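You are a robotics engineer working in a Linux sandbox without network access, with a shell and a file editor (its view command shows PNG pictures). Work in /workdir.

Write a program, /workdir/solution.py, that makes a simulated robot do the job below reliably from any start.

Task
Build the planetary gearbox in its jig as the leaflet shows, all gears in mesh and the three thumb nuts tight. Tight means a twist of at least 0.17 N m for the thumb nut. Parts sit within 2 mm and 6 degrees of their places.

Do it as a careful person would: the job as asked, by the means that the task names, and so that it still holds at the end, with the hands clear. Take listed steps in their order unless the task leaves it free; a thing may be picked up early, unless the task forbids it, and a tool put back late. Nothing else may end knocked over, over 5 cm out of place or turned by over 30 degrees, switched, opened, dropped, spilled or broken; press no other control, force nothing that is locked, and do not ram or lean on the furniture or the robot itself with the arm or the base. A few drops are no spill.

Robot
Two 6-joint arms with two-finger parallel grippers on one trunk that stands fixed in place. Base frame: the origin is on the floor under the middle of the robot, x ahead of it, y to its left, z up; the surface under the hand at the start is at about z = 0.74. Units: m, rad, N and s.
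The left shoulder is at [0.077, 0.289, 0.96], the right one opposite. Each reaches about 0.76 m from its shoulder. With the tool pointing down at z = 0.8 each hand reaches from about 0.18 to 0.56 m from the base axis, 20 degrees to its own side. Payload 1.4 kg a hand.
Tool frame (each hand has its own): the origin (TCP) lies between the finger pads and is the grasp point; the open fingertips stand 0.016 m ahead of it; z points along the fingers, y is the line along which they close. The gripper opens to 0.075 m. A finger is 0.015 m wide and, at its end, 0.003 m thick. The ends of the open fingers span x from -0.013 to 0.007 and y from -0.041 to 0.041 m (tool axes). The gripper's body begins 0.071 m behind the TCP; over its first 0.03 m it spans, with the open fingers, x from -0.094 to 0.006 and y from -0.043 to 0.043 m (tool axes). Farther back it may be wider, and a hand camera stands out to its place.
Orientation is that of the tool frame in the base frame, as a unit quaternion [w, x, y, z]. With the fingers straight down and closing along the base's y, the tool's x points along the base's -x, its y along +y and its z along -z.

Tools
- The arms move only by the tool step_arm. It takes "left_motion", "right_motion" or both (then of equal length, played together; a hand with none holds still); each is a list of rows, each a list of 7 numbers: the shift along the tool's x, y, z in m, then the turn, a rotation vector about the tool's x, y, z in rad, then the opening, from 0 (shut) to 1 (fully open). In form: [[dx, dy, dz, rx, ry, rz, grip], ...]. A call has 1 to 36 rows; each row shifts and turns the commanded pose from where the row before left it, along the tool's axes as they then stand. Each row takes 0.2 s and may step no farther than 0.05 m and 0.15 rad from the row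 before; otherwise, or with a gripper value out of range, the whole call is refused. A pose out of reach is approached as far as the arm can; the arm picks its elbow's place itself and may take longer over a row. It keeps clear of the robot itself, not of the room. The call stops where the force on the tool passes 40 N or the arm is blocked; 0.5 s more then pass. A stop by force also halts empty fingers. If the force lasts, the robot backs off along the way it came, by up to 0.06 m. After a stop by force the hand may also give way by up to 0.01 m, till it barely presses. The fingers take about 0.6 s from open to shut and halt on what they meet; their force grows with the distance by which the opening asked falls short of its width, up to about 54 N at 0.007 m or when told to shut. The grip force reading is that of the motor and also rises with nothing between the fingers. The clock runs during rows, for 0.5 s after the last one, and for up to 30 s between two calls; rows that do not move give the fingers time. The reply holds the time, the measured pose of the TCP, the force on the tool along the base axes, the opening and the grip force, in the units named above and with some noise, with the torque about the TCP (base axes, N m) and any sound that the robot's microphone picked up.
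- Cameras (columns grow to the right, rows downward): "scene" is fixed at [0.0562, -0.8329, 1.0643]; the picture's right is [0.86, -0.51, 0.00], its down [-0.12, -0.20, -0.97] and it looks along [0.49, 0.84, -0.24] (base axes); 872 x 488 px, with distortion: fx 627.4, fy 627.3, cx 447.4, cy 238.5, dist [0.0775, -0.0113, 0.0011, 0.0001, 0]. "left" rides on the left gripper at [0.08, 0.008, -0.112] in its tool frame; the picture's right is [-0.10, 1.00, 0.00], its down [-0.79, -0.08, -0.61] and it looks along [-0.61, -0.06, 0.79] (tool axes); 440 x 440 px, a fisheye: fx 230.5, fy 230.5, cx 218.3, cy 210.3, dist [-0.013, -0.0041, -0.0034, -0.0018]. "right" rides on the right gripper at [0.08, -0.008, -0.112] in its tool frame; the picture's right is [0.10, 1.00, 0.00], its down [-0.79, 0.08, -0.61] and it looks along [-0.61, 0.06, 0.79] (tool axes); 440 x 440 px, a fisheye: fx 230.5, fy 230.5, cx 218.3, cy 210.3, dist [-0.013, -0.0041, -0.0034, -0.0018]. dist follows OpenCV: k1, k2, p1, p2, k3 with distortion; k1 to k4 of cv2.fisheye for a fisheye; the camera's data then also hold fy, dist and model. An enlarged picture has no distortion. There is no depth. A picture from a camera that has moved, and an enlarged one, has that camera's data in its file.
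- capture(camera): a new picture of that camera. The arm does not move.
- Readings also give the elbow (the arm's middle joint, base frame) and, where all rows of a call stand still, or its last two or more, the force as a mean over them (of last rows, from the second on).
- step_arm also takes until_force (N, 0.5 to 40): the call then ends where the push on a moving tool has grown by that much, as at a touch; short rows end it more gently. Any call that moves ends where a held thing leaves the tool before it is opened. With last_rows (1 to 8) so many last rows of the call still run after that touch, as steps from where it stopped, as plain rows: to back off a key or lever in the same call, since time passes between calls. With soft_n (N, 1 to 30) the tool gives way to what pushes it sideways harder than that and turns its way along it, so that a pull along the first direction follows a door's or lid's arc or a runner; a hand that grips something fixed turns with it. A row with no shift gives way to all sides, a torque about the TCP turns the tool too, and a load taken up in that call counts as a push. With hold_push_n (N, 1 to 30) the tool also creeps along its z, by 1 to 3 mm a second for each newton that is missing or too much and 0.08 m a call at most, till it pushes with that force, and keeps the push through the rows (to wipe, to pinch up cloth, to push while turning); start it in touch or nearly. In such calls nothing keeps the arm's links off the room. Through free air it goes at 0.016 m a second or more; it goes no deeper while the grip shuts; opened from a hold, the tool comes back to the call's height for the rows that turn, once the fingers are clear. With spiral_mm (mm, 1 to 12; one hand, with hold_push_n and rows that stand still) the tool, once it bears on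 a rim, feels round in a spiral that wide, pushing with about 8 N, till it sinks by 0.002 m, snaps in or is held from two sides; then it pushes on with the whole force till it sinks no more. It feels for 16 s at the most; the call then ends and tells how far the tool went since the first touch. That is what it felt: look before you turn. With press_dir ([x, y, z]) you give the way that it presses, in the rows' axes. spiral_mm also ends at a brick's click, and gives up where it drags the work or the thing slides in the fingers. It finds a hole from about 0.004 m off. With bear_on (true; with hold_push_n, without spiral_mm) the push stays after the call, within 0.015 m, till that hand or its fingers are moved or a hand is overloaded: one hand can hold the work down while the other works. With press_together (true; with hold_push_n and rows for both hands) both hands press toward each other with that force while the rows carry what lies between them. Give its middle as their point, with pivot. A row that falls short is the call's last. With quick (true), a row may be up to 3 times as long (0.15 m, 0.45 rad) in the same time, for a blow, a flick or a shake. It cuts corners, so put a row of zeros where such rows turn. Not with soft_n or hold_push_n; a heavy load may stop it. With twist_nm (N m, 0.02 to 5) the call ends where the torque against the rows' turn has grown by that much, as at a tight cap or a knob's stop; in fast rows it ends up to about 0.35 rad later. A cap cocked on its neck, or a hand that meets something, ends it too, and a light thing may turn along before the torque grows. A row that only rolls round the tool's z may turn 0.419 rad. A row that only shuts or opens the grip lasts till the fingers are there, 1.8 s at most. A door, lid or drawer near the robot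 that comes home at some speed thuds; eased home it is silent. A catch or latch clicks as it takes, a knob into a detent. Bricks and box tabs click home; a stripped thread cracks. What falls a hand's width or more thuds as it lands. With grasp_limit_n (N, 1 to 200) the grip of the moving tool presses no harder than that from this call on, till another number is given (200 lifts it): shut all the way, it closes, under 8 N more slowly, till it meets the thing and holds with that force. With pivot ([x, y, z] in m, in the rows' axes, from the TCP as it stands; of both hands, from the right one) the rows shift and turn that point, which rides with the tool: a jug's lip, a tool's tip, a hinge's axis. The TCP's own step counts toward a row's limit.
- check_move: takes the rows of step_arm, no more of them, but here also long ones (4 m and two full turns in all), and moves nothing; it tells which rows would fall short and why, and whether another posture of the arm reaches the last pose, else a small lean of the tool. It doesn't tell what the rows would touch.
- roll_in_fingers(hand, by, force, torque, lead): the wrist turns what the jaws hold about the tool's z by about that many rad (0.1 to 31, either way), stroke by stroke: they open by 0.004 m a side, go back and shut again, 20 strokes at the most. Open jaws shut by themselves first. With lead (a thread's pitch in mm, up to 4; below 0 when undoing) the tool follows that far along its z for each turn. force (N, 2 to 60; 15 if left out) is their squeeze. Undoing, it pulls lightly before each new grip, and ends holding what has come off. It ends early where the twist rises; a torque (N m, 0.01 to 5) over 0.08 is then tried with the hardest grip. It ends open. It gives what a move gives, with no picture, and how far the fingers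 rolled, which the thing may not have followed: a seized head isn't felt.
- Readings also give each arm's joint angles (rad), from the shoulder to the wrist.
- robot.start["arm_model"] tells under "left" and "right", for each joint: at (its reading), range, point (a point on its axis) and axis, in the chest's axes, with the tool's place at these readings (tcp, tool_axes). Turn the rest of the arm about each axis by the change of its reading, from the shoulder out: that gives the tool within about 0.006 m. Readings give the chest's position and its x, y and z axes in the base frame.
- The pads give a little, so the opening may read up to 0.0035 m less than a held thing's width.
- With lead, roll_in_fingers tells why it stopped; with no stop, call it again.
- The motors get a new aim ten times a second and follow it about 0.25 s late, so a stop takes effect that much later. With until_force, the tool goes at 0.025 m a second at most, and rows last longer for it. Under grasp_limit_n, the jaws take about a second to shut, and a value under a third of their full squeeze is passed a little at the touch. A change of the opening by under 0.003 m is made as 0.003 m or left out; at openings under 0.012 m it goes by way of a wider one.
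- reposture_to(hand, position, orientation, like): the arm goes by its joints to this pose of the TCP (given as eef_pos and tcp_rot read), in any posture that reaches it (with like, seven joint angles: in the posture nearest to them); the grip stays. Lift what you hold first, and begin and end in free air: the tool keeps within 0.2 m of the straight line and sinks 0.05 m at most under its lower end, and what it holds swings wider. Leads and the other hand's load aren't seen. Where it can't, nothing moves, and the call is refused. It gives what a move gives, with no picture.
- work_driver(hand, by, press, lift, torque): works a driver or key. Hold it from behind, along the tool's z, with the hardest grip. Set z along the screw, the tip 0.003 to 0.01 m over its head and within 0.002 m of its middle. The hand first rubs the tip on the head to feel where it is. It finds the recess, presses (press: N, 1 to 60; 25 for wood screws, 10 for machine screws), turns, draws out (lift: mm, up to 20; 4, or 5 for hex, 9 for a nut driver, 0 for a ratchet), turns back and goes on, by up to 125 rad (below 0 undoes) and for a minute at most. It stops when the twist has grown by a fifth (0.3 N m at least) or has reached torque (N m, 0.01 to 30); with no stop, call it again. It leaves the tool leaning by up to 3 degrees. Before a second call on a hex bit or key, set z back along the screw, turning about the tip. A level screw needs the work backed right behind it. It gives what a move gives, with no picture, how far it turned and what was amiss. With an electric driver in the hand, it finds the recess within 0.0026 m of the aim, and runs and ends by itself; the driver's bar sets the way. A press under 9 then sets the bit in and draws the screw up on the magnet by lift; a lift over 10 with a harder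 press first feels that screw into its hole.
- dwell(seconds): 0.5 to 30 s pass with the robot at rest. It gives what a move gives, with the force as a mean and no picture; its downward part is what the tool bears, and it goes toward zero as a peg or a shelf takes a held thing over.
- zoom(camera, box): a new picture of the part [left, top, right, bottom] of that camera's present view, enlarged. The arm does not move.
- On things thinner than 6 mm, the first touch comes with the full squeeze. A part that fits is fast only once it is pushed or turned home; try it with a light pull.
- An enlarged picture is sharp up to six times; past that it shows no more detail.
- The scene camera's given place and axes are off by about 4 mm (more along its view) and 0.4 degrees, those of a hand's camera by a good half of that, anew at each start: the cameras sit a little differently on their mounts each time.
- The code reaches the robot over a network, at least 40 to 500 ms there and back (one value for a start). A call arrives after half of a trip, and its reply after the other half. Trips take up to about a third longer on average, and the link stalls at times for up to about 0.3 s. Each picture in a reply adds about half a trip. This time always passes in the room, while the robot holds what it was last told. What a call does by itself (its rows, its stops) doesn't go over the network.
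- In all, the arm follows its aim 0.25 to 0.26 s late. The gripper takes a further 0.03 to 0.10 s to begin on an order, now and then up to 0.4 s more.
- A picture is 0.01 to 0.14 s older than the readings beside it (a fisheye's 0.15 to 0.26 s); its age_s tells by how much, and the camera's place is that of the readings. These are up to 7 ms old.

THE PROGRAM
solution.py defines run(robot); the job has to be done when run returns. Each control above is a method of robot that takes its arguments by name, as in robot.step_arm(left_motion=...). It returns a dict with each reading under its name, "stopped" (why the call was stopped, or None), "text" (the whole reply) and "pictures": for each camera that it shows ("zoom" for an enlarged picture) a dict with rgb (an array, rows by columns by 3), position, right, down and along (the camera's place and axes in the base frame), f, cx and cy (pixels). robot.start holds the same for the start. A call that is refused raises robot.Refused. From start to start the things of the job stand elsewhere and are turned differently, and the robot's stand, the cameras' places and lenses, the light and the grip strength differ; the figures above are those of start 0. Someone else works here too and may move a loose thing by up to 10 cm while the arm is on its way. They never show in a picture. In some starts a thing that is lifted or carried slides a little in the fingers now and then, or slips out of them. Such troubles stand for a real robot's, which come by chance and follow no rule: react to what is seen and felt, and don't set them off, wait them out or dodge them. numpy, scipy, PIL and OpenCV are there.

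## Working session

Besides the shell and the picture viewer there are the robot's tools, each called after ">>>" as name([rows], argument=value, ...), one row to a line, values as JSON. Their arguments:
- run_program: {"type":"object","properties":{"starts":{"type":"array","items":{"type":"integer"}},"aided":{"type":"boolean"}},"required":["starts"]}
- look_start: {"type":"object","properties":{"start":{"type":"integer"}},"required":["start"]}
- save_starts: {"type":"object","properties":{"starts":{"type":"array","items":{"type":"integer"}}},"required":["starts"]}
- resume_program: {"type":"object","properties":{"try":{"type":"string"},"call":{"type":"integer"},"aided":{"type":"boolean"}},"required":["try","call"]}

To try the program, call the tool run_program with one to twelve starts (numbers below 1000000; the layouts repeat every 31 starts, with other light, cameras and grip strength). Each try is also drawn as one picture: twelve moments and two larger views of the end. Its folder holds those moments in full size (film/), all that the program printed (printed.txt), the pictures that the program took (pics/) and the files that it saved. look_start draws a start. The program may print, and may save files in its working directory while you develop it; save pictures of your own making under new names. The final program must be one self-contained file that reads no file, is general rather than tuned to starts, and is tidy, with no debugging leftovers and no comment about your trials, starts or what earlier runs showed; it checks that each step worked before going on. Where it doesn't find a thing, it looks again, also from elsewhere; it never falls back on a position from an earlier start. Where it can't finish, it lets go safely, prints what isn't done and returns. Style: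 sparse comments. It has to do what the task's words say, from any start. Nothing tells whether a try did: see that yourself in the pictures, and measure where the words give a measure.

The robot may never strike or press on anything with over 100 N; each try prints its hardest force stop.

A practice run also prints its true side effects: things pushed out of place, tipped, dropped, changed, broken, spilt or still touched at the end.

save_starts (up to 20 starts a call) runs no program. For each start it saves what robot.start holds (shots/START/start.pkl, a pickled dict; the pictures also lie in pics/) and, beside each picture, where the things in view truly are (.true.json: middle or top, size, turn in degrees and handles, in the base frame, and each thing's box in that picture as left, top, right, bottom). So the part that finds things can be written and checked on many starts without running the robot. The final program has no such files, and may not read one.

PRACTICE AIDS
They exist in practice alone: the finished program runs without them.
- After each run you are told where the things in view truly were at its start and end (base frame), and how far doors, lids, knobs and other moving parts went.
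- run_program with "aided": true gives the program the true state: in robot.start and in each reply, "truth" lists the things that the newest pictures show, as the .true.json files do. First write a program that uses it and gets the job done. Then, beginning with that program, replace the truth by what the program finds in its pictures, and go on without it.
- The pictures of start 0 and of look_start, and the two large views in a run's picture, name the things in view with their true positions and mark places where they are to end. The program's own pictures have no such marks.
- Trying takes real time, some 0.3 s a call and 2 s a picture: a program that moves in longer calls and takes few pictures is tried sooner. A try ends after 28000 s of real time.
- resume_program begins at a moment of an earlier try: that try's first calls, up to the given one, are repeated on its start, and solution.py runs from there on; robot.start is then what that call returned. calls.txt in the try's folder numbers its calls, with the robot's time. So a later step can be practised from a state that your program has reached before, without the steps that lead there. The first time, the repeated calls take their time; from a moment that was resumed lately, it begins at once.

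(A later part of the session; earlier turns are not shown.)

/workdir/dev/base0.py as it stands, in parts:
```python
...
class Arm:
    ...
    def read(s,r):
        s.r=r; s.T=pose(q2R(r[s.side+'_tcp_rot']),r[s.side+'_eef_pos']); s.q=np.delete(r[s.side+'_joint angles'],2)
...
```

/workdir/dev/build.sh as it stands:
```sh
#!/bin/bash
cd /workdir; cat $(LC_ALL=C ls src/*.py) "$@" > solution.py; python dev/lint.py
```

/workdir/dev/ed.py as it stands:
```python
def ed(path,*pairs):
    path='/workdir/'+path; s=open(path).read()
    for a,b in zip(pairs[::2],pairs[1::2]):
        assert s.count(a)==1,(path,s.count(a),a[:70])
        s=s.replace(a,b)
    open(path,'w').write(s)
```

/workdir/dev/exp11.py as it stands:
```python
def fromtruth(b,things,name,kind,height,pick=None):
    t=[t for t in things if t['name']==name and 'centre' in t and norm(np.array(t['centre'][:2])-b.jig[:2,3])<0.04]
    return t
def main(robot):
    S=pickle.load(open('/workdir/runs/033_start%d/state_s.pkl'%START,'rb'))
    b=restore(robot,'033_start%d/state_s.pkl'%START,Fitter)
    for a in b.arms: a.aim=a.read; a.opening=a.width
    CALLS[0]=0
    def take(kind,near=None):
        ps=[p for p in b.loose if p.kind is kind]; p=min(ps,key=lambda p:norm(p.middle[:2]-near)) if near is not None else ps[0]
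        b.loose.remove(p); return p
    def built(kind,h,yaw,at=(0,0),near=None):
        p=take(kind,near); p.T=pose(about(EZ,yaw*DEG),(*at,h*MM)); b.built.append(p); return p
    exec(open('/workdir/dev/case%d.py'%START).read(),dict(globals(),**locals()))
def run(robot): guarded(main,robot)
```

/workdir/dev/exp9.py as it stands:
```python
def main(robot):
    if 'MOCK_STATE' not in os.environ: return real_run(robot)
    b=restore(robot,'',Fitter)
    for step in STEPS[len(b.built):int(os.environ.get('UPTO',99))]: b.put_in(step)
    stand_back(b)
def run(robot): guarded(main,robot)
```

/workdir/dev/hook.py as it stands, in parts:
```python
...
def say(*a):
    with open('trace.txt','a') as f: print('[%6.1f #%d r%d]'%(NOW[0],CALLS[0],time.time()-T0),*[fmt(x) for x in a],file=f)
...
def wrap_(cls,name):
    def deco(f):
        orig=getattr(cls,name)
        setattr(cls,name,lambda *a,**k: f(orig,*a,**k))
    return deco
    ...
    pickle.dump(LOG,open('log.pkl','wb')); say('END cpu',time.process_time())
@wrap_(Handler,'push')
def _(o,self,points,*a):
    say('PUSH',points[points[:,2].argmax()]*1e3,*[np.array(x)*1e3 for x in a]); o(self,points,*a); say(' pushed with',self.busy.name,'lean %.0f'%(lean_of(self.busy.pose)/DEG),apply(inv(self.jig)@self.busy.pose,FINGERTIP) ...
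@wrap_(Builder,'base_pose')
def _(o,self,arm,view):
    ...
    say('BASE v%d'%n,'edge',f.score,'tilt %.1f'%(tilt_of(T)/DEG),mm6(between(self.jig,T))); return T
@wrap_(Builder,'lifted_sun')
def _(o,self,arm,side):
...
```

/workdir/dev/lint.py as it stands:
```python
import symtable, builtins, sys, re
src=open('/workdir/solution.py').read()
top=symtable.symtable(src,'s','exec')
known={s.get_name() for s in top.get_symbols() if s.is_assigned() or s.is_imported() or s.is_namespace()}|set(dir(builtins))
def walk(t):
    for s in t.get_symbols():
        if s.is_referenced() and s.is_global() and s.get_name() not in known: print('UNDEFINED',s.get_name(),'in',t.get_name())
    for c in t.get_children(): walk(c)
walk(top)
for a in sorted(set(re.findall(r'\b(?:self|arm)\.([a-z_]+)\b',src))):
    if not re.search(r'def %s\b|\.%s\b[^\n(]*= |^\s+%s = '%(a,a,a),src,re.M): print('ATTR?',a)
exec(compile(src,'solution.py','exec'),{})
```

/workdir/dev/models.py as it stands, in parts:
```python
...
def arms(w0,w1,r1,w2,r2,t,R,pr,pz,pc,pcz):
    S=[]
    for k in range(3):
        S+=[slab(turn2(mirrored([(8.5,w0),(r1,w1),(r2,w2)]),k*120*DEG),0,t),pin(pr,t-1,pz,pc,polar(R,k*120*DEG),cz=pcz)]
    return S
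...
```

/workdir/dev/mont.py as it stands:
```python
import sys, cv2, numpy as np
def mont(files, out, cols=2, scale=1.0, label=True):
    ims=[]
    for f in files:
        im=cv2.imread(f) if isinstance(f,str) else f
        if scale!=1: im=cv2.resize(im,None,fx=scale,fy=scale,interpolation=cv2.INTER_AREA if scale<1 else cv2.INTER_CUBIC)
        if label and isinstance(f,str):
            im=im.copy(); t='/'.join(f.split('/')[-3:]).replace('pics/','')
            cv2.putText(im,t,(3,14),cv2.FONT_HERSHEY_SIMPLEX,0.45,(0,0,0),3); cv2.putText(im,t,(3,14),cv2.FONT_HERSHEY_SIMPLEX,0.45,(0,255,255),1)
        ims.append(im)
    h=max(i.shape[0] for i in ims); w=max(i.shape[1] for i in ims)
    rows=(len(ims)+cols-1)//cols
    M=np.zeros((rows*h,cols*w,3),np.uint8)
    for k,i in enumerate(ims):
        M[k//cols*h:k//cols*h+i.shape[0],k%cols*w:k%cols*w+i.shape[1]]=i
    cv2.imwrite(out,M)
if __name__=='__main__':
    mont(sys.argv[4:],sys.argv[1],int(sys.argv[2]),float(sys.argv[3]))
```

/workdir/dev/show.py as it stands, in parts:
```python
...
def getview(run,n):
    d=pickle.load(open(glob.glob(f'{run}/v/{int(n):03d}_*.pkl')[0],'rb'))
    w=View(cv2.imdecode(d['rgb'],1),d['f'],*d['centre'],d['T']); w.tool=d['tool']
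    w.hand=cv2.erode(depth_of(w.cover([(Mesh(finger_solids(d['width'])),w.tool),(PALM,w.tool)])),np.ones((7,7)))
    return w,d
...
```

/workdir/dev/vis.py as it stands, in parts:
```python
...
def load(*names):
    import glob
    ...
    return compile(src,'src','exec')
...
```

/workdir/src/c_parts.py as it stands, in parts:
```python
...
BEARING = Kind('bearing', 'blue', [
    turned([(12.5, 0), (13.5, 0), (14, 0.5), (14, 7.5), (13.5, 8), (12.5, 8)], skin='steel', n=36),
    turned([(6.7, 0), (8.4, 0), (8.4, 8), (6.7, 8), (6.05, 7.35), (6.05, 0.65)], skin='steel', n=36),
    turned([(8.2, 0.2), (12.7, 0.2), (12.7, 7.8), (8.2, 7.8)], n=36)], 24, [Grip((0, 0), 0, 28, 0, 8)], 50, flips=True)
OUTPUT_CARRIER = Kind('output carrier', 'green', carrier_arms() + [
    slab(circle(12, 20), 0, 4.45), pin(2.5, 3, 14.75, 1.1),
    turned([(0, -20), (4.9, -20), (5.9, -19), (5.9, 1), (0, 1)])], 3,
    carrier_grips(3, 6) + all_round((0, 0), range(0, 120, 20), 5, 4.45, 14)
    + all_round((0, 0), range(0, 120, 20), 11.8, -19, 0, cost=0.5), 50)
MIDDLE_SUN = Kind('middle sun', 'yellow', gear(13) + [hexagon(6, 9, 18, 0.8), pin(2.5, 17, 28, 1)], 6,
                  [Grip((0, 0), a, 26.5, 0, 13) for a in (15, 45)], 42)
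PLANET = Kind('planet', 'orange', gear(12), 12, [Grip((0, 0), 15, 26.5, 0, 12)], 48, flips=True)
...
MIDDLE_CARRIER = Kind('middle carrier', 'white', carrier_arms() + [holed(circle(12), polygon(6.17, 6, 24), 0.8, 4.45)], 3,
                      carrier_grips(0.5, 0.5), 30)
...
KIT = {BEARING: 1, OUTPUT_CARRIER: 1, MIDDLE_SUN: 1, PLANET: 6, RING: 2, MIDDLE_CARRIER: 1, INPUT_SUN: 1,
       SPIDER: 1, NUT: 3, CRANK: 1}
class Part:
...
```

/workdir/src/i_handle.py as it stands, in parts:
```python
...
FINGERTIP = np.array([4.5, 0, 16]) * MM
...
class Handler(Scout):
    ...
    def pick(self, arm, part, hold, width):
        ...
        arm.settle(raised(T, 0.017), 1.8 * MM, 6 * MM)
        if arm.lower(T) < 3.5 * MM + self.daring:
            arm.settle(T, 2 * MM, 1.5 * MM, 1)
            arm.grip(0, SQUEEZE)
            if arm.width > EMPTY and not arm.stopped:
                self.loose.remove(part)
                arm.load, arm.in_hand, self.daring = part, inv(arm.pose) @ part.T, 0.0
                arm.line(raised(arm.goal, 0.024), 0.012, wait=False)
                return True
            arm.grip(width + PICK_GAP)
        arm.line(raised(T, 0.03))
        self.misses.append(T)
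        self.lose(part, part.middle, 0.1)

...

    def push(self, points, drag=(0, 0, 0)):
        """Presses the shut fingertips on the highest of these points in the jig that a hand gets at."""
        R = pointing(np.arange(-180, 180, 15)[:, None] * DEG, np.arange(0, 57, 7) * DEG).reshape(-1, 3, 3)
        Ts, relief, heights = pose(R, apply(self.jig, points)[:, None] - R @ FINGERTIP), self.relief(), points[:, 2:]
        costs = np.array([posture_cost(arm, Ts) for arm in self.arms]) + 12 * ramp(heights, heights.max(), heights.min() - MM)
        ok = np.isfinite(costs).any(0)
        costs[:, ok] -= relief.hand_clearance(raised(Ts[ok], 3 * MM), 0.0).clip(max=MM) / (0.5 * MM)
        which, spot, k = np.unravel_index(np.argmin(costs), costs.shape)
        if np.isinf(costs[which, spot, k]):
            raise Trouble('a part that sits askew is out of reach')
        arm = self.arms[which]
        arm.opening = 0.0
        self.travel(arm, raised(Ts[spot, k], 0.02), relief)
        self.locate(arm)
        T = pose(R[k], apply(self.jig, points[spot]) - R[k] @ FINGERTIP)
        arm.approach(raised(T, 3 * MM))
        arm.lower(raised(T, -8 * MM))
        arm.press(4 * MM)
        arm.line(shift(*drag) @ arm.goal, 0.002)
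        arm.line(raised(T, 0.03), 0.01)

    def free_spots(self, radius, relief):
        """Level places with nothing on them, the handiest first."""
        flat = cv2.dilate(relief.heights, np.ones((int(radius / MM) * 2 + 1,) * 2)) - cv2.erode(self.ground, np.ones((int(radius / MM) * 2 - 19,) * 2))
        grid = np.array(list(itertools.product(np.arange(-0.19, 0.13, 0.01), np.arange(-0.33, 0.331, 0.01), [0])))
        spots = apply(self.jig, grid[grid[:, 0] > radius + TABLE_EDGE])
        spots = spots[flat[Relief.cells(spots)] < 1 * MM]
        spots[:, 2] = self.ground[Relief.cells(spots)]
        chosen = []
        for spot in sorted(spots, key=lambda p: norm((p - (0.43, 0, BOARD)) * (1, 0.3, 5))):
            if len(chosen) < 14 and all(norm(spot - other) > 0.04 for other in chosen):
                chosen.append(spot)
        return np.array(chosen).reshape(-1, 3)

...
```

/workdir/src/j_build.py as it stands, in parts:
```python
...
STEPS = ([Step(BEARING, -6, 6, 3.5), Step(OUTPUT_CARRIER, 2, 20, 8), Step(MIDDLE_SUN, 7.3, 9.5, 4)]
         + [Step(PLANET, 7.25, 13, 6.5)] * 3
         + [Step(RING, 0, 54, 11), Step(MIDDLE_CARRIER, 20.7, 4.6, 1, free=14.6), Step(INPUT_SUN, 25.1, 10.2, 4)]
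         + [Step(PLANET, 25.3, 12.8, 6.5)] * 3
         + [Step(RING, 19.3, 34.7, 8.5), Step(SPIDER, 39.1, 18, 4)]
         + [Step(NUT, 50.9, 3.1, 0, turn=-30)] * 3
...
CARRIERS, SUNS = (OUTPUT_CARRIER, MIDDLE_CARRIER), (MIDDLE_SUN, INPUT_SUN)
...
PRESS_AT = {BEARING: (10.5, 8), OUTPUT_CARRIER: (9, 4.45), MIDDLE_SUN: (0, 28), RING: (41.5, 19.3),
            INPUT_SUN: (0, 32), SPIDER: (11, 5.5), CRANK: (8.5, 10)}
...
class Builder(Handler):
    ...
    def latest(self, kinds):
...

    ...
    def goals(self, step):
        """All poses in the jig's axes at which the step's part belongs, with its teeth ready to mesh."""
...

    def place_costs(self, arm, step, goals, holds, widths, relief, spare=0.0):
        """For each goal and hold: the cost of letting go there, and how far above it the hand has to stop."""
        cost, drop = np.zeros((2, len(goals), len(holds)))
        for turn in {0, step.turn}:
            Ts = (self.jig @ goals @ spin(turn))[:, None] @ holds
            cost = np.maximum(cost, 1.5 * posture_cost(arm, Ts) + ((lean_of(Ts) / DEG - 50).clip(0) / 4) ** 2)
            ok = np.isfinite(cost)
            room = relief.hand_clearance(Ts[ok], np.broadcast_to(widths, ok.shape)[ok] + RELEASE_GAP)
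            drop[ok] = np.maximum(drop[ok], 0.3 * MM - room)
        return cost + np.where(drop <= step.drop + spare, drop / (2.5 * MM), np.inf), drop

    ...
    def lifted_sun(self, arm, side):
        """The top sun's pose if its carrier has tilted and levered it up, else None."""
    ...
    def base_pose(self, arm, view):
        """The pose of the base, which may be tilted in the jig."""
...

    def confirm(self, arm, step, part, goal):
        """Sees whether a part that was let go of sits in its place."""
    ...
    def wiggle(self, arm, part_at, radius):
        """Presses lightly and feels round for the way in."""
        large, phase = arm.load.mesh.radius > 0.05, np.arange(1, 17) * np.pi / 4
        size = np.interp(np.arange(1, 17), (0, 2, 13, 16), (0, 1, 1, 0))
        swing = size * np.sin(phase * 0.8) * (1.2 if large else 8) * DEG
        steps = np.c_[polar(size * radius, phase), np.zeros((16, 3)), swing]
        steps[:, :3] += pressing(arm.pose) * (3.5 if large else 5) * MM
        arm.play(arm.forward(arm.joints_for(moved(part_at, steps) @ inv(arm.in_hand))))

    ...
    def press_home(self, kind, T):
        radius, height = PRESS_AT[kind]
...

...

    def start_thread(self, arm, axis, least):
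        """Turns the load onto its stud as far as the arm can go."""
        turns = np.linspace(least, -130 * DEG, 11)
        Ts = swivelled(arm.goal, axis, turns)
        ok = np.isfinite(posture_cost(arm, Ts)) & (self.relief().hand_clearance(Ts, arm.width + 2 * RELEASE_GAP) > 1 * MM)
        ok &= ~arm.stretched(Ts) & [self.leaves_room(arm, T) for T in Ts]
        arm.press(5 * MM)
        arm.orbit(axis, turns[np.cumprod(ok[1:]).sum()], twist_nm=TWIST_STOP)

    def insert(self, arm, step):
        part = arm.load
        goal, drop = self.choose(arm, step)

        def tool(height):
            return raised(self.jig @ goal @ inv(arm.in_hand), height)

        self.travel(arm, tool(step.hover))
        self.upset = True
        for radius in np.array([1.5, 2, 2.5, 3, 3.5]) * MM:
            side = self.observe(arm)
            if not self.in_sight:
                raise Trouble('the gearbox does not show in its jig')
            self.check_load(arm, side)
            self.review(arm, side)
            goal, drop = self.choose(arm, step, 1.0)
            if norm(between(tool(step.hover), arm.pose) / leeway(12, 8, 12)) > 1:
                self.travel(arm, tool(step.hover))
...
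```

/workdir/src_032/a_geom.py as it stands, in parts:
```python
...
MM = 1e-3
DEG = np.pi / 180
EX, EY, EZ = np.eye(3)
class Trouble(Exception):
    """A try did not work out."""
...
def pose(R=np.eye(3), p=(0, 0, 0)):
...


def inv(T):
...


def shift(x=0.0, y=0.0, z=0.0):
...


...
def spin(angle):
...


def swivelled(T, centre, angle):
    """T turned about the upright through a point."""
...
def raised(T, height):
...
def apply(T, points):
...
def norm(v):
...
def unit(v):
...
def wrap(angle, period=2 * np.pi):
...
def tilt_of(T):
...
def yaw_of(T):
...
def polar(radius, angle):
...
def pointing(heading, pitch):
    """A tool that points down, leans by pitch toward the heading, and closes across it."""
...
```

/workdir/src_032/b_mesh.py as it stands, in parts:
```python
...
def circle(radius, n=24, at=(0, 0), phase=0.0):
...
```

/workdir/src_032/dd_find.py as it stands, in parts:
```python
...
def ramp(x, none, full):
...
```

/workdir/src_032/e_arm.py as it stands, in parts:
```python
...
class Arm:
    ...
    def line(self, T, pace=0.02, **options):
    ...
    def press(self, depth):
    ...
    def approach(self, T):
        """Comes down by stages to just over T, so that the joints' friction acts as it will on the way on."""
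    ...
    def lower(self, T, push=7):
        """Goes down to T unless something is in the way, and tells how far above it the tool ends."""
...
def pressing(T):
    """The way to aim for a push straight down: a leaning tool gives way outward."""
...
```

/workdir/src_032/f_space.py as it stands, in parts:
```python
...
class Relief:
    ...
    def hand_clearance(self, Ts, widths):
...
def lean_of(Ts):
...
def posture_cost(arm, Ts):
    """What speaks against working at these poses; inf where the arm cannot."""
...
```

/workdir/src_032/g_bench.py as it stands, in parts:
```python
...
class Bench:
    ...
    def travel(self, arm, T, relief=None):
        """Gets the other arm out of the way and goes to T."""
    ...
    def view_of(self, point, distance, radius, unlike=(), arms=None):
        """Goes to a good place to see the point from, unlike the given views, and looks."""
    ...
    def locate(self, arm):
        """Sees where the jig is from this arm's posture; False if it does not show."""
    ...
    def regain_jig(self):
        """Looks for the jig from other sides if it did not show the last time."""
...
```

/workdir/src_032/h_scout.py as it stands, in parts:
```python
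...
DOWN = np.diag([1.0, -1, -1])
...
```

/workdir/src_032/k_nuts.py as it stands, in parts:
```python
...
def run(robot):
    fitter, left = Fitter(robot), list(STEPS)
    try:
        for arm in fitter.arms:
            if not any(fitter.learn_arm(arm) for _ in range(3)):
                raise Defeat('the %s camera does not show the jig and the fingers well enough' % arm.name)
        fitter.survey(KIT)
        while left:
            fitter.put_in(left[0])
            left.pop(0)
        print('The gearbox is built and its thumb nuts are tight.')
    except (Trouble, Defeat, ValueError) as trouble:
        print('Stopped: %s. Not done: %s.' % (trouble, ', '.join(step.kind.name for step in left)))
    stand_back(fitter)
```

```bash
cd /workdir; grep -n "def ramp" -A4 src/*.py; grep -h "BASE\|PUSH\|pushed\|TRUE\|TROUBLE" runs/035_start250/trace.txt | head -30; cat dev/ed.py; diff src_032/j_build.py src/j_build.py | head -150
```

```text
src/dd_find.py:8:def ramp(x, none, full):
src/dd_find.py-9-    return np.clip((x - none) / (full - none), 0, 1)
src/dd_find.py-10-
src/dd_find.py-11-
src/dd_find.py-12-def colour_map(view, colour, distance):
[ 267.3 #10 r421] BASE v7 edge 0.71 tilt 4.1 [1.8 -1.3 3.8 -0.0 3.7 0.2]
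[ 267.3 #10 r421] PUSH [-47.8 48.0 7.1] [8.0 0.1 0.0]
[ 283.6 #19 r465]  pushed with left lean 14 [-47.3 48.5 33.7]
[ 286.9 #22 r468] BASE v9 edge 0.71 tilt 4.2 [1.5 -2.2 3.3 -0.8 3.7 -0.3]
[ 286.9 #22 r468] PUSH [-48.2 -51.5 7.1] [7.8 1.6 0.0]
[ 305.8 #34 r516]  pushed with right lean 14 [-48.7 -50.9 35.2]
[ 310.9 #37 r521] BASE v11 edge 0.78 tilt 4.0 [0.3 1.0 3.2 -0.4 3.6 0.1]
[ 310.9 #37 r521] PUSH [-49.1 -48.5 6.6] [8.0 0.9 0.0]
[ 324.7 #45 r560]  pushed with right lean 14 [-47.4 -47.7 34.6]
[ 329.1 #48 r564] BASE v13 edge 0.79 tilt 4.3 [3.0 -2.4 3.1 -0.2 3.9 -0.1]
[ 329.1 #48 r564] PUSH [-46.5 -51.9 6.6] [8.0 0.4 0.0]
[ 344.7 #59 r608]  pushed with right lean 14 [-45.9 -51.3 35.0]
def ed(path,*pairs):
    path='/workdir/'+path; s=open(path).read()
    for a,b in zip(pairs[::2],pairs[1::2]):
        assert s.count(a)==1,(path,s.count(a),a[:70])
        s=s.replace(a,b)
    open(path,'w').write(s)
22a23,25
> # The radius and height in mm at which a part can be pressed home.
> PRESS_AT = {BEARING: (10.5, 8), OUTPUT_CARRIER: (9, 4.45), MIDDLE_SUN: (0, 28), RING: (41.5, 19.3),
>             INPUT_SUN: (0, 32), SPIDER: (11, 5.5), CRANK: (8.5, 10)}
30a34,37
> def entered(step, T, goal, tilt):
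>     return in_place(step.kind, T, goal, 6 * MM, step.entry - 2.5 * MM, tilt)
> 
> 
49c56
<         self.misplaced = []
---
>         self.misplaced, self.upset = [], False
155a163,180
>     def lifted_sun(self, arm, side):
>         """The top sun's pose if its carrier has tilted and levered it up, else None."""
>         sun = self.latest(SUNS)
>         views = [arm.look(apply(self.jig, sun.middle), 0.03)] + [side] * bool(side)
>         covers = [self.hidden(view, arm, [sun], base=True) for view in views]
>         starts = [raised(self.jig @ sun.T, h * MM) @ spin(a * DEG) for h in (0, 3, 6) for a in range(-20, 31, 10)]
>         best = max((fit(views, sun.mesh, T, leeway(1.5, 4, 10, 2), (9, 5, 3), covers) for T in starts), key=lambda f: f.score)
>         T = inv(self.jig) @ best.T
>         return T if best.score > 0.3 and T[2, 3] > sun.T[2, 3] + 2 * MM else None
> 
>     def base_pose(self, arm, view):
>         """The pose of the base, which may be tilted in the jig."""
>         cover, maps, level = self.hidden(view, arm), edge_maps(view, 2.5), levelled(self.jig, PLATE)
>         tipped = [moved(level, np.r_[0, 0, 4.5 * MM, polar(4 * DEG, a * DEG), 0]) for a in range(0, 360, 45)]
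>         fits = [fit([view], BARE_BASE, T, leeway(4, 2, 1.5, 3), (10, 6, 3), [cover])
>                 for start in [level] + tipped for _, T in slides(view, BARE_BASE, start, maps, 24, 3, cover, 1)]
>         return max((f for f in fits if f.score > 0.4), key=lambda f: f.score - 0.5 * tilt_of(f.T), default=Fit(level)).T
> 
163a189,192
>             sun = self.lifted_sun(arm, side) if kind is PLANET and len(views) < 3 else None
>             if sun is not None:
>                 self.press_home(self.latest(SUNS).kind, sun)
>                 continue
173a203
>                     self.upset = False
212,213c242,257
<         near, straight = (in_place(step.kind, T, goal, 6 * MM, step.entry - 2.5 * MM, tilt * DEG) for tilt in (20, 4.5))
<         return near and not straight
---
>         return entered(step, T, goal, 20 * DEG) and not entered(step, T, goal, 4.5 * DEG)
> 
>     def press_home(self, kind, T):
>         radius, height = PRESS_AT[kind]
>         self.push(apply(T, np.c_[circle(radius, 24 if radius else 1), np.full(24 if radius else 1, height)] * MM))
> 
>     def level_base(self):
>         """Sees whether the base has been tipped up onto a block of the jig, and if so pushes it back."""
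>         views = []
>         for _ in range(4):
>             arm, view = self.view_of(apply(self.jig, EZ * 0.012), 0.27, 0.1, views)
>             views.append(view)
>             T = self.base_pose(arm, view)
>             if tilt_of(T) < 2.5 * DEG:
>                 return
>             self.push(apply(inv(self.jig) @ T, np.c_[circle(70, 4, phase=45 * DEG), np.zeros(4)] * MM), unit(T[:3, 2] * (1, 1, 0)) * 8 * MM)
231a276
>         self.upset = True
296a342,344
>         if self.upset:
>             self.upset = False
>             self.level_base()
307c355,359
<             if part not in self.misplaced and alike(kind, inv(self.jig) @ part.T, goal, 0.012, 25 * DEG):
---
>             T, failures = inv(self.jig) @ part.T, self.misplaced.count(part)
>             stuck = 0 < failures < 3 and kind in PRESS_AT and entered(step, T, goal, 20 * DEG)
>             if stuck or not failures and alike(kind, T, goal, 0.012, 25 * DEG):
>                 if stuck:
>                     self.press_home(kind, T)
```

```bash
cd /workdir; cat > /tmp/e1.py <<'EOF'
import sys; sys.path.insert(0,'/workdir/dev')
from ed import ed
s=open('/workdir/src/j_build.py').read()
a=s.index('    def lifted_sun(self'); b=s.index('    def base_pose(self')
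s=s[:a]+s[b:]
a=s.index('    def press_home(self'); b=s.index('    def start_thread(self')
s=s[:a]+'''    def press_home(self, kind, T):
        """Presses on the high side of a part that sticks."""
        radius, height = PRESS_AT[kind]
        points = apply(T, np.c_[circle(radius, 24 if radius else 1), np.full(24 if radius else 1, height)] * MM)
        heights = points[:, 2:]
        arm, touch = self.point_at(points, -EZ, 12 * ramp(heights, heights.max(), heights.min() - MM))
        arm.lower(raised(touch, -8 * MM))
        arm.press(4 * MM)
        arm.line(raised(touch, 0.03), 0.01)

    def level_base(self):
        """After some rough work, sees whether the base has ridden up onto the jig's blocks, and if so pushes it back."""
        views = []
        while self.upset:
            arm, view = self.view_of(apply(self.jig, EZ * 0.012), 0.27, 0.1, views)
            views.append(view)
            T = self.base_pose(arm, view)
            self.upset = tilt_of(T) > 2.5 * DEG and len(views) < 5
            if self.upset:
                side = max((T @ spin(k * 90 * DEG) for k in range(4)), key=lambda S: -S[2, 0])
                points = np.array([(-62, along, -9) for along in range(-30, 31, 15)]) * MM
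                way = unit(side[:3, 0] * (1, 1, 0))
                arm, touch = self.point_at(apply(inv(self.jig) @ side, points), way)
                arm.line(shift(*way * (4 + len(views)) * MM) @ touch, 0.002)
                arm.line(shift(*way * -4 * MM) @ touch, 0.004, wait=False)
                arm.line(raised(arm.goal, 0.04), 0.01)
            elif tilt_of(T) > 2.5 * DEG:
                raise Trouble('the base sits askew in its jig')

'''+s[b:]
open('/workdir/src/j_build.py','w').write(s)
ed('src/j_build.py',
'''            sun = self.lifted_sun(arm, side) if kind is PLANET and len(views) < 3 else None
            if sun is not None:
                self.press_home(self.latest(SUNS).kind, sun)
                continue
''','',
'''                    self.upset = False
                    return True''','''                    return True''',
'''        self.upset = True
        for radius''','''        for radius''',
'''        if self.upset:
            self.upset = False
            self.level_base()
''','''        self.level_base()
''',
'''        swing = size * np.sin(phase * 0.8) * (1.2 if large else 8) * DEG
        steps = np.c_[polar(size * radius, phase), np.zeros((16, 3)), swing]
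        steps[:, :3] += pressing(arm.pose) * (3.5 if large else 5) * MM
''','''        turns = np.linspace(-1, 1, 9) * (1.2 if large else 8) * DEG
        room = self.relief().hand_clearance(swivelled(part_at @ inv(arm.in_hand), part_at[:3, 3], turns), arm.width)
        free = turns[(room > min(room[4], 0) - 3 * MM) | (np.abs(turns) < 3 * DEG)]
        swing = np.clip(size * np.sin(phase * 0.8) * turns[-1], free[0], free[-1])
        steps = np.c_[polar(size * radius, phase), np.zeros((16, 3)), swing]
        steps[:, :3] += pressing(arm.pose) * (3.5 if large else 5) * MM
        self.upset = True
''',
'''    def place_costs(self''','''    def overhang(self, step, goals):
        """What speaks against goals that leave the middle carrier's arms free to dip between the planets below."""
        period = {MIDDLE_SUN: 60 * DEG, MIDDLE_CARRIER: 120 * DEG}.get(step.kind)
        off = wrap(yaw_of(goals) - yaw_of(self.latest([OUTPUT_CARRIER]).T), period) if period else np.zeros(len(goals))
        return 5 * ramp(np.abs(off), 15 * DEG, 28 * DEG)

    def place_costs(self''',
'''        return cost + np.where(drop''','''        cost += self.overhang(step, goals)[:, None]
        return cost + np.where(drop''')
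s=open('/workdir/src/i_handle.py').read()
a=s.index('    def push(self'); b=s.index('    def free_spots(self')
s=s[:a]+'''    def point_at(self, points, way, dislike=0):
        """Brings shut fingertips close to one of these points in the jig, to push that way; gives the arm and the touch."""
        R = pointing(np.arange(-180, 180, 15)[:, None] * DEG, np.arange(0, 57, 7) * DEG).reshape(-1, 3, 3)
        Ts, relief, back = pose(R, apply(self.jig, points)[:, None] - R @ FINGERTIP), self.relief(), shift(*-way * 5 * MM)
        costs = np.array([posture_cost(arm, Ts) + dislike for arm in self.arms])
        ok = np.isfinite(costs).any(0)
        costs[:, ok] -= relief.hand_clearance(back @ Ts[ok], 0.0).clip(max=2 * MM) / (0.5 * MM)
        which, spot, k = np.unravel_index(np.argmin(costs), costs.shape)
        if np.isinf(costs[which, spot, k]):
            raise Trouble('a part that sits askew is out of reach')
        arm = self.arms[which]
        arm.opening = 0.0
        self.travel(arm, raised(back @ Ts[spot, k], 0.02), relief)
        self.locate(arm)
        touch = pose(R[k], apply(self.jig, points[spot]) - R[k] @ FINGERTIP)
        arm.approach(back @ touch)
        return arm, touch

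'''+s[b:]
open('/workdir/src/i_handle.py','w').write(s)
ed('src/k_nuts.py','''            left.pop(0)
        print''','''            left.pop(0)
        fitter.level_base()
        print''',
"', '.join(step.kind.name for step in left)))","', '.join(step.kind.name for step in left) or 'the last check'))")
s=open('/workdir/dev/hook.py').read()
a=s.index("@wrap_(Handler,'push')"); b=s.index("@wrap_(Builder,'base_pose')"); c=s.index("@wrap_(Builder,'lifted_sun')")
s=s[:a]+'''@wrap_(Handler,'point_at')
def _(o,self,points,way,*a):
    say('POINT AT',points[points[:,2].argmax()]*1e3,way); arm,T=o(self,points,way,*a); say(' with',arm.name,'lean %.0f'%(lean_of(arm.pose)/DEG),'heading %.0f'%(yaw_of(T@pose(DOWN))/DEG),apply(inv(self.jig)@arm.pose,FINGERTIP)*1e3); return arm,T
'''+s[b:c]
open('/workdir/dev/hook.py','w').write(s)
EOF
python /tmp/e1.py; dev/build.sh dev/hook.py dev/exp11.py; cat dev/t50.py; grep -n "def swivelled" -A3 src/a_geom.py
```

```text
ATTR? told
import glob,re,pickle,numpy as np,sys
for d in sorted(glob.glob('runs/029_*')+glob.glob('runs/030_*')+glob.glob('runs/031_*')+glob.glob('runs/027_*')):
    try: S=pickle.load(open(d+'/state_9.pkl','rb'))
    except Exception: continue
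    y={n:np.degrees(np.arctan2(T[1,0],T[0,0])) for n,T in S['built']}
    if 'middle carrier' not in y: continue
    rel=(y['middle carrier']-y['output carrier']+60)%120-60
    L=open(d+'/trace.txt').read()
    a=L.find('CHECKPOINT 9 '); b=L.find('CHECKPOINT 12 '); seg=L[a:b if b>0 else None]
    tilts=[float(m) for m in re.findall(r'TRUE middle carrier .* tilt ([\d.]+)',seg)]
    ts=[float(m) for m in re.findall(r'^\[ *([\d.]+)',seg,re.M)]
    print(d[5:],'rel %3.0f'%rel,'max tilt %4.1f'%max(tilts,default=0),'dur %3.0f'%(ts[-1]-ts[0]),'offcourse',seg.count('OFF COURSE'),'done' if b>0 else 'FAIL')
54:def swivelled(T, centre, angle):
55-    """T turned about the upright through a point."""
56-    return shift(*centre) @ spin(angle) @ shift(*-centre) @ T
57-
```

```bash
cd /workdir; cat > /tmp/e2.py <<'EOF'
import sys; sys.path.insert(0,'/workdir/dev')
from ed import ed
s=open('/workdir/src/j_build.py').read()
a=s.index('    def level_base(self'); b=s.index('    def start_thread(self')
s=s[:a]+'''    def level_base(self):
        """Sees whether the base has ridden up onto the jig's blocks, and if so pushes it back."""
        self.upset, views = False, []
        for depth in np.arange(5, 10) * MM:
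            arm, view = self.view_of(apply(self.jig, EZ * 0.012), 0.27, 0.1, views)
            views.append(view)
            T = self.base_pose(arm, view)
            if tilt_of(T) < 2.5 * DEG:
                return
            side = min((T @ spin(k * 90 * DEG) for k in range(4)), key=lambda S: S[2, 0])
            points, way = np.array([(-62, along, -9) for along in range(-30, 31, 15)]) * MM, unit(side[:3, 0] * (1, 1, 0))
            arm, touch = self.point_at(apply(inv(self.jig) @ side, points), way)
            arm.line(shift(*way * depth) @ touch, 0.002)
            arm.line(shift(*way * -4 * MM) @ touch, 0.004, wait=False)
            arm.line(raised(arm.goal, 0.04), 0.01)
        raise Trouble('the base sits askew in its jig')

'''+s[b:]
open('/workdir/src/j_build.py','w').write(s)
ed('src/j_build.py','''        self.level_base()
        self.regain_jig()''','''        if self.upset:
            self.level_base()
        self.regain_jig()''')
EOF
python /tmp/e2.py; dev/build.sh dev/hook.py dev/exp11.py; cat dev/show.py | head -40; ls runs/031_start*/v | head -20; ls runs | tail -30
```

```text
ATTR? told
# python dev/show.py RUN n1 n2 ... [size=400] [cols=4] [raw=1]
from vis import *
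import glob
exec(load('a','b','c','d'))
M={k.name:k.mesh for k in KIT}; M['base']=BASE
def getview(run,n):
    d=pickle.load(open(glob.glob(f'{run}/v/{int(n):03d}_*.pkl')[0],'rb'))
    w=View(cv2.imdecode(d['rgb'],1),d['f'],*d['centre'],d['T']); w.tool=d['tool']
    w.hand=cv2.erode(depth_of(w.cover([(Mesh(finger_solids(d['width'])),w.tool),(PALM,w.tool)])),np.ones((7,7)))
    return w,d
if __name__=='__main__':
    o=dict(size=400,cols=4,raw=0); ns=[]
    for a in sys.argv[2:]:
        if '=' in a: o[a.split('=')[0]]=int(a.split('=')[1])
        elif '-' in a: ns+=range(int(a.split('-')[0]),int(a.split('-')[1])+1)
        else: ns.append(int(a))
    ims=[]
    for n in ns:
        w,d=getview(sys.argv[1],n); B=[(M[m],T) for m,T in d['bodies']]
        cover=np.minimum(w.hand,depth_of(w.cover(B))+0.001)
        for b in ([[]] if o['raw']==1 else [[],B] if o['raw']==2 else [B]):
            im=overlay(globals(),w,b,o['size']/440,cover)
            cv2.putText(im,'%d t%.0f'%(n,d['time']),(2,12),0,0.45,(255,255,0),1); ims.append(im)
    mont(ims,'dev/a.png',o['cols'],1)
runs/031_start222/v:
001_jig.pkl
002_jig.pkl
003_jig.pkl
004_jig.pkl
005_jig.pkl
006_jig.pkl
007_jig.pkl
008_jig.pkl
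009_jig.pkl
010_jig.pkl
011_jig.pkl
012_jig.pkl
013_jig.pkl
014_jig.pkl
015_jig.pkl
016_jig.pkl
017_jig.pkl
018_jig.pkl
019_id_ring.pkl
031_start222
031_start223
031_start225
031_start226
031_start230
031_start232
031_start237
031_start239
031_start243
031_start245
031_start246
031_start247
032_start248
032_start249
032_start250
032_start251
032_start252
032_start253
032_start254
032_start255
032_start256
032_start257
032_start258
032_start259
033_start250
033_start253
033_start256
034_start256
035_start250
036_start253
```

```bash
cd /workdir; cat dev/vis.py | head -20; cat > dev/t51.py <<'EOF'
from show import *
import time
exec(load('dd','e','f','g','h','i','j'))
K={k.name:k for k in KIT}
class A: load=None
for run in sorted(glob.glob('runs/031_start*')):
    out=[]
    for f in sorted(glob.glob(run+'/v/*_jig.pkl'),key=lambda f:int(f.split('/')[-1].split('_')[0]))[::-1]:
        d=pickle.load(open(f,'rb')); jig=d['bodies'][0][1]; n=len(d['bodies'])-1
        dist=norm(d['T'][:3,3]-jig[:3,3])
        if n<7 or not 0.2<dist<0.5 or sum(o[0]==n for o in out)>=1: continue
        w,d=getview(run,f.split('/')[-1].split('_')[0])
        b=Builder.__new__(Builder); b.jig=jig; b.built=[Part(K[m],inv(jig)@T) for m,T in d['bodies'][1:]]
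        t=time.time(); T=b.base_pose(A,w); out.append((n,int(dist*1e3),round(float(tilt_of(T)/DEG),1)))
    print(run[-3:],out,flush=True)
EOF
(OMP_NUM_THREADS=1 PYTHONPATH=dev timeout 900 python dev/t51.py > /tmp/t51.txt 2>&1 &); sleep 45; cat /tmp/t51.txt
```

```text
import sys, pickle
sys.path.insert(0,'/workdir/dev')
from mont import mont
def load(*names):
    import glob
    src=''.join(open(f).read() for n in names for f in glob.glob(f'/workdir/src/{n}_*.py'))
    return compile(src,'src','exec')
def overlay(g,view,bodies,scale=2,cover=None,color=(255,0,255),crop=None):
    np,cv2=g['np'],g['cv2']
    im=cv2.resize(view.rgb[:,:,::-1],None,fx=scale,fy=scale,interpolation=cv2.INTER_CUBIC)
    for mesh,T in bodies:
        P,n,w,o=g['edge_samples'](view,mesh,T,cover,2.0)
        uv=(view.project(g['apply'](T,P))+0.5)*scale-0.5
        for u in np.round(uv).astype(int): im[u[1],u[0]]=color
    return im
Traceback (most recent call last):
  File "/workdir/dev/t51.py", line 1, in <module>
    from show import *
  File "/workdir/dev/show.py", line 2, in <module>
    from vis import *
  File "/workdir/dev/vis.py", line 3, in <module>
    from mont import mont
  File "/workdir/dev/mont.py", line 1, in <module>
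    import sys, cv2, numpy as np
ModuleNotFoundError: No module named 'cv2'
```

```bash
cd /workdir; (OMP_NUM_THREADS=1 timeout 900 python dev/t51.py > /tmp/t51.txt 2>&1 &); sleep 50; cat /tmp/t51.txt
```

```text
222 [(17, 473, 0.2), (16, 474, 0.3), (15, 473, 0.3), (14, 472, 0.4), (13, 471, 0.3), (12, 477, 0.3), (11, 470, 0.4), (10, 477, 0.3), (9, 477, 0.3), (8, 472, 0.3), (7, 471, 0.3)]
223 [(17, 475, 0.3), (16, 475, 0.3), (15, 475, 0.3), (14, 475, 0.3), (13, 475, 0.2), (12, 475, 0.5), (11, 475, 0.3), (10, 475, 0.3), (9, 477, 0.3), (8, 474, 0.3), (7, 474, 0.3)]
225 [(17, 475, 0.1), (16, 476, 0.1), (15, 473, 0.2), (14, 473, 0.1), (13, 473, 0.1), (12, 475, 0.2), (11, 477, 0.2), (10, 474, 0.2), (9, 474, 0.2), (8, 473, 0.3), (7, 473, 0.2)]
226 [(17, 480, 0.7), (16, 481, 0.6), (15, 473, 0.6), (14, 473, 0.6), (13, 473, 0.6), (12, 472, 0.2), (11, 479, 0.6), (10, 479, 0.6), (9, 473, 0.2), (8, 475, 0.6), (7, 475, 0.6)]
230 [(17, 478, 0.3), (16, 478, 0.4), (15, 478, 0.3), (14, 478, 0.3), (13, 477, 0.2), (12, 475, 0.2), (11, 478, 0.3), (10, 475, 0.2), (9, 478, 0.3), (8, 476, 0.3), (7, 476, 0.4)]
232 [(17, 474, 0.2), (16, 474, 0.2), (15, 476, 0.2), (14, 474, 0.2), (13, 474, 0.2), (12, 475, 0.2), (11, 475, 0.2), (10, 473, 0.2), (9, 473, 0.2), (8, 474, 0.2), (7, 474, 0.1)]
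237 [(17, 476, 0.2), (16, 476, 0.3), (15, 476, 0.3), (14, 477, 0.2), (13, 477, 0.3), (12, 477, 0.3), (11, 477, 0.3), (10, 477, 0.2), (9, 477, 0.2), (8, 479, 0.3), (7, 475, 0.3)]
239 [(17, 476, 0.3), (16, 476, 0.4), (15, 476, 0.3), (14, 476, 0.4), (13, 476, 0.3), (12, 476, 0.3), (11, 473, 0.4), (10, 475, 0.4), (9, 476, 0.4), (8, 475, 0.4), (7, 475, 0.4)]
243 [(17, 472, 0.3), (16, 476, 0.2), (15, 476, 0.1), (14, 472, 0.3), (13, 472, 0.4), (12, 475, 0.2), (11, 476, 0.3), (10, 475, 0.2), (9, 475, 0.3), (8, 472, 0.2), (7, 472, 0.3)]
245 [(17, 474, 0.3), (16, 476, 0.2), (15, 475, 0.4), (14, 475, 0.3), (13, 475, 0.3), (12, 475, 0.2), (11, 475, 0.4), (10, 475, 0.2), (9, 475, 0.3), (8, 475, 0.3), (7, 475, 0.3)]
246 [(17, 475, 0.3), (16, 478, 0.2), (15, 478, 0.4), (14, 477, 0.3), (13, 477, 0.2), (12, 473, 0.3), (11, 480, 0.2), (10, 473, 0.3), (9, 473, 0.4), (8, 476, 0.1), (7, 477, 0.3)]
247 [(17, 476, 0.3), (16, 475, 0.3), (15, 475, 0.3), (14, 475, 0.4), (13, 475, 0.4), (12, 475, 0.2), (11, 476, 0.3), (10, 475, 0.5), (9, 475, 0.3), (8, 474, 0.3), (7, 474, 0.4)]
```

```bash
cd /workdir; sed -i 's/not 0.2<dist<0.5/not 0.15<dist<0.4/' dev/t51.py; (OMP_NUM_THREADS=1 timeout 900 python dev/t51.py > /tmp/t51.txt 2>&1 &); cat > dev/case250.py <<'EOF'
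built(BEARING,-6,0); built(OUTPUT_CARRIER,2,51)
arm=min(b.arms,key=lambda a:norm(a.pose[:2,3]-b.jig[:2,3])); b.busy=arm
part=take(MIDDLE_SUN)
step=STEPS[2]; goal=b.goals(step)[0]
try: r=b.confirm(arm,step,part,goal)
except Trouble as e: say('TROUBLE',e); r=False
b.level_base()
EOF
dev/build.sh dev/hook.py dev/exp11.py
```

```text
ATTR? told
```

>>> resume_program(try="032_start250", call=171, aided=true)

```text
start 250: the program ran to its end; ended at 288 s after 22 calls; force stops 0; side effects: none; picture: runs/037_start250/film.png
truly, at the start (base frame, m): output bearing middle [0.407, -0.267, 0.758], turned 76.0 degrees; output carrier middle [0.518, -0.129, 0.774], turned -78.0 degrees; middle carrier middle [0.43, -0.177, 0.77], turned -110.0 degrees; middle sun gear middle [0.271, -0.074, 0.75], turned 121.0 degrees; input sun gear middle [0.408, -0.38, 0.751], turned 130.0 degrees; planet gear middle [0.294, 0.256, 0.753], turned 105.0 degrees; planet gear middle [0.356, 0.185, 0.76], turned -103.0 degrees; planet gear middle [0.307, 0.124, 0.76], turned -95.0 degrees; planet gear middle [0.353, 0.266, 0.76], turned -83.0 degrees; planet gear middle [0.4, 0.269, 0.76], turned -103.0 degrees; planet gear middle [0.345, 0.365, 0.76], turned 123.0 degrees; ring gear middle [0.505, 0.331, 0.764], turned -129.0 degrees; ring gear middle [0.506, 0.169, 0.764], turned -94.0 degrees; gearbox spider middle [0.513, -0.258, 0.767], turned -82.0 degrees; hand crank middle [0.304, 0.002, 0.768], turned -55.0 degrees; thumb nut middle [0.322, -0.211, 0.761], turned 3.0 degrees
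truly, at the end (base frame, m): output bearing middle [0.44, 0.02, 0.776], turned 120.0 degrees; output carrier middle [0.445, 0.024, 0.778], turned -45.0 degrees; middle carrier middle [0.43, -0.177, 0.77], turned -110.0 degrees; middle sun gear middle [0.441, 0.02, 0.799], turned -63.0 degrees; input sun gear middle [0.408, -0.38, 0.751], turned 130.0 degrees; planet gear middle [0.294, 0.256, 0.753], turned 104.0 degrees; planet gear middle [0.356, 0.185, 0.76], turned -103.0 degrees; planet gear middle [0.307, 0.124, 0.76], turned -95.0 degrees; planet gear middle [0.353, 0.266, 0.76], turned -83.0 degrees; planet gear middle [0.4, 0.269, 0.76], turned -103.0 degrees; planet gear middle [0.345, 0.365, 0.76], turned 123.0 degrees; ring gear middle [0.505, 0.331, 0.764], turned -129.0 degrees; ring gear middle [0.506, 0.169, 0.764], turned -94.0 degrees; gearbox spider middle [0.513, -0.258, 0.767], turned -82.0 degrees; hand crank middle [0.304, 0.002, 0.768], turned -55.0 degrees; thumb nut middle [0.322, -0.211, 0.761], turned 3.0 degrees
```

```bash
cd /workdir; cut -c1-200 runs/037_start250/trace.txt; cat /tmp/t51.txt
```

```text
[ 256.5 #1 r21] NO JIG v1 edge 0.27 n 579 change None
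[ 256.5 #2 r22] NO JIG v2 edge 0.34 n 648 change None
[ 256.5 #2 r22]  NO SIDE VIEW
[ 256.5 #3 r25] identify v3 middle sun OK edge 0.57 col 0.92 n 763 tilt 4 [-0.7 -1.6 20.5] low 788.5
[ 262.8 #6 r32] jig v4 edge 0.44 n 538 change [-1.8 0.7 1.7 0.1 0.5 1.3]
[ 262.8 #7 r33] NO JIG v5 edge 0.35 n 665 change None
[ 262.8 #7 r33]  NO SIDE VIEW
[ 262.8 #8 r36] identify v6 middle sun OK edge 0.66 col 0.90 n 723 tilt 4 [0.1 -0.7 20.6] low 790.4
[ 262.8 #8 r36] MISPLACED middle sun [-0.4 -0.7 4.2 0.2 3.5 4.2]
[ 267.1 #10 r39] BASE v7 edge 0.72 tilt 4.0 [2.4 -1.7 3.1 0.1 3.5 0.2]
[ 267.1 #10 r39] POINT AT [-60.2 28.1 -2.0] [1.0 0.0 -0.0]
[ 271.5 #12 r45] NO JIG v8 edge 0.36 n 582 change None
[ 276.1 #16 r64]  approach [0.4 0.1 2.5 0.0 -0.3 -0.2] calls 4
[ 276.1 #16 r64]  with right lean 49 heading 180 [-64.7 28.2 0.5]
[ 276.1 #17 r92]     TRUE output bearing [-2.9 -1.5 -3.8] yaw 119 tilt 0
[ 276.1 #17 r92]     TRUE output carrier [2.1 2.4 -1.7] yaw -46 tilt 0
[ 276.1 #17 r92]     TRUE middle sun gear [-2.1 -1.5 19.3] yaw -64 tilt 0
[ 287.8 #21 r111] BASE v9 edge 0.75 tilt 0.2 [1.4 -0.6 -2.4 -0.3 -0.6 -1.6]
[ 287.8 #21 r111] END cpu 5.92
222 [(17, 183, 0.1), (16, 166, 0.3), (15, 239, 0.4), (14, 215, 0.3), (13, 200, 0.2), (12, 174, 0.2), (11, 205, 0.2), (10, 158, 0.3), (9, 193, 0.2), (8, 176, 0.0), (7, 188, 0.0)]
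223 [(17, 196, 0.6), (16, 159, 4.4), (15, 232, 0.0), (14, 209, 0.6), (13, 201, 0.1), (12, 168, 0.1), (11, 188, 0.2), (9, 192, 0.2), (8, 187, 0.3), (7, 197, 0.1)]
225 [(17, 189, 0.2), (16, 180, 0.2), (15, 214, 0.2), (14, 234, 0.3), (13, 206, 0.2), (12, 181, 0.3), (11, 212, 0.4), (10, 169, 0.4), (9, 204, 0.3), (8, 179, 0.2), (7, 190, 0.1)]
226 [(17, 187, 0.5), (16, 157, 0.3), (15, 225, 0.3), (14, 210, 0.5), (13, 200, 0.3), (12, 162, 0.2), (11, 187, 0.2), (9, 197, 0.2), (8, 192, 0.5), (7, 192, 0.5)]
230 [(17, 207, 0.4), (16, 160, 0.5), (15, 233, 0.1), (14, 232, 0.2), (13, 207, 0.2), (12, 168, 0.1), (11, 165, 0.3), (10, 190, 0.1), (9, 209, 0.3), (8, 190, 0.6), (7, 197, 0.1)]
232 [(17, 221, 0.1), (16, 150, 0.3), (15, 239, 0.1), (14, 215, 0.1), (13, 203, 0.1), (12, 179, 0.6), (11, 162, 0.4), (10, 154, 0.3), (9, 197, 0.1), (8, 178, 0.1), (7, 186, 0.1)]
237 [(17, 197, 0.2), (16, 153, 0.3), (15, 236, 0.2), (14, 213, 0.2), (13, 201, 0.1), (12, 185, 0.2), (11, 202, 0.2), (10, 165, 0.2), (9, 195, 0.1), (8, 202, 0.3), (7, 196, 0.5)]
239 [(17, 225, 0.2), (16, 154, 0.3), (15, 230, 0.1), (14, 215, 0.5), (13, 200, 0.3), (12, 179, 0.3), (11, 200, 0.3), (10, 162, 0.2), (9, 209, 0.2), (8, 200, 0.5), (7, 193, 0.5)]
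243 [(17, 221, 0.2), (16, 158, 0.2), (15, 235, 0.3), (14, 213, 0.3), (13, 198, 0.3), (12, 171, 0.5), (11, 153, 0.3), (10, 219, 0.1), (9, 195, 0.4), (8, 173, 0.0), (7, 185, 0.1)]
245 [(17, 196, 0.5), (16, 163, 0.2), (15, 228, 0.5), (14, 200, 0.6), (13, 197, 0.2), (12, 175, 0.1), (11, 152, 0.1), (10, 195, 0.3), (9, 196, 0.3), (8, 185, 0.4), (7, 192, 0.3)]
246 [(17, 201, 0.3), (16, 169, 0.5), (15, 232, 0.1), (14, 209, 0.4), (13, 210, 0.1), (12, 180, 0.1), (11, 211, 0.2), (10, 157, 0.3), (9, 201, 0.3), (8, 193, 0.4), (7, 199, 0.2)]
247 [(17, 186, 0.1), (16, 150, 4.1), (15, 226, 0.3), (14, 211, 0.2), (13, 201, 0.2), (12, 178, 0.2), (10, 169, 0.4), (9, 195, 0.3), (8, 180, 0.2), (7, 192, 0.3)]
```

```bash
cd /workdir; dev/build.sh dev/hook.py dev/exp9.py; sed -n 1,200p dev/mock.py | grep -n "argv\|chdir\|mock/" ; (OMP_NUM_THREADS=1 timeout 500 python dev/mock.py runs/031_start222/state_s.pkl a > /tmp/ma.txt 2>&1 &); OMP_NUM_THREADS=1 timeout 500 python dev/mock.py runs/033_start253/state_s.pkl b > /tmp/mb.txt 2>&1; sleep 20; tail -5 /tmp/ma.txt /tmp/mb.txt; ls mock
```

```text
ATTR? told
3:os.environ.setdefault('MOCK_START',os.path.dirname(sys.argv[1]).split('start')[-1]); src=open('/workdir/solution.py').read(); exec(compile(src,'/workdir/solution.py','exec'))
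70:    path=os.path.abspath(sys.argv[1]); d='/workdir/mock/'+(sys.argv[2] if len(sys.argv)>2 else 'a'); os.system(f'rm -rf {d}; mkdir -p {d}'); os.chdir(d)
a
b
tail: option used in invalid context -- 5
```

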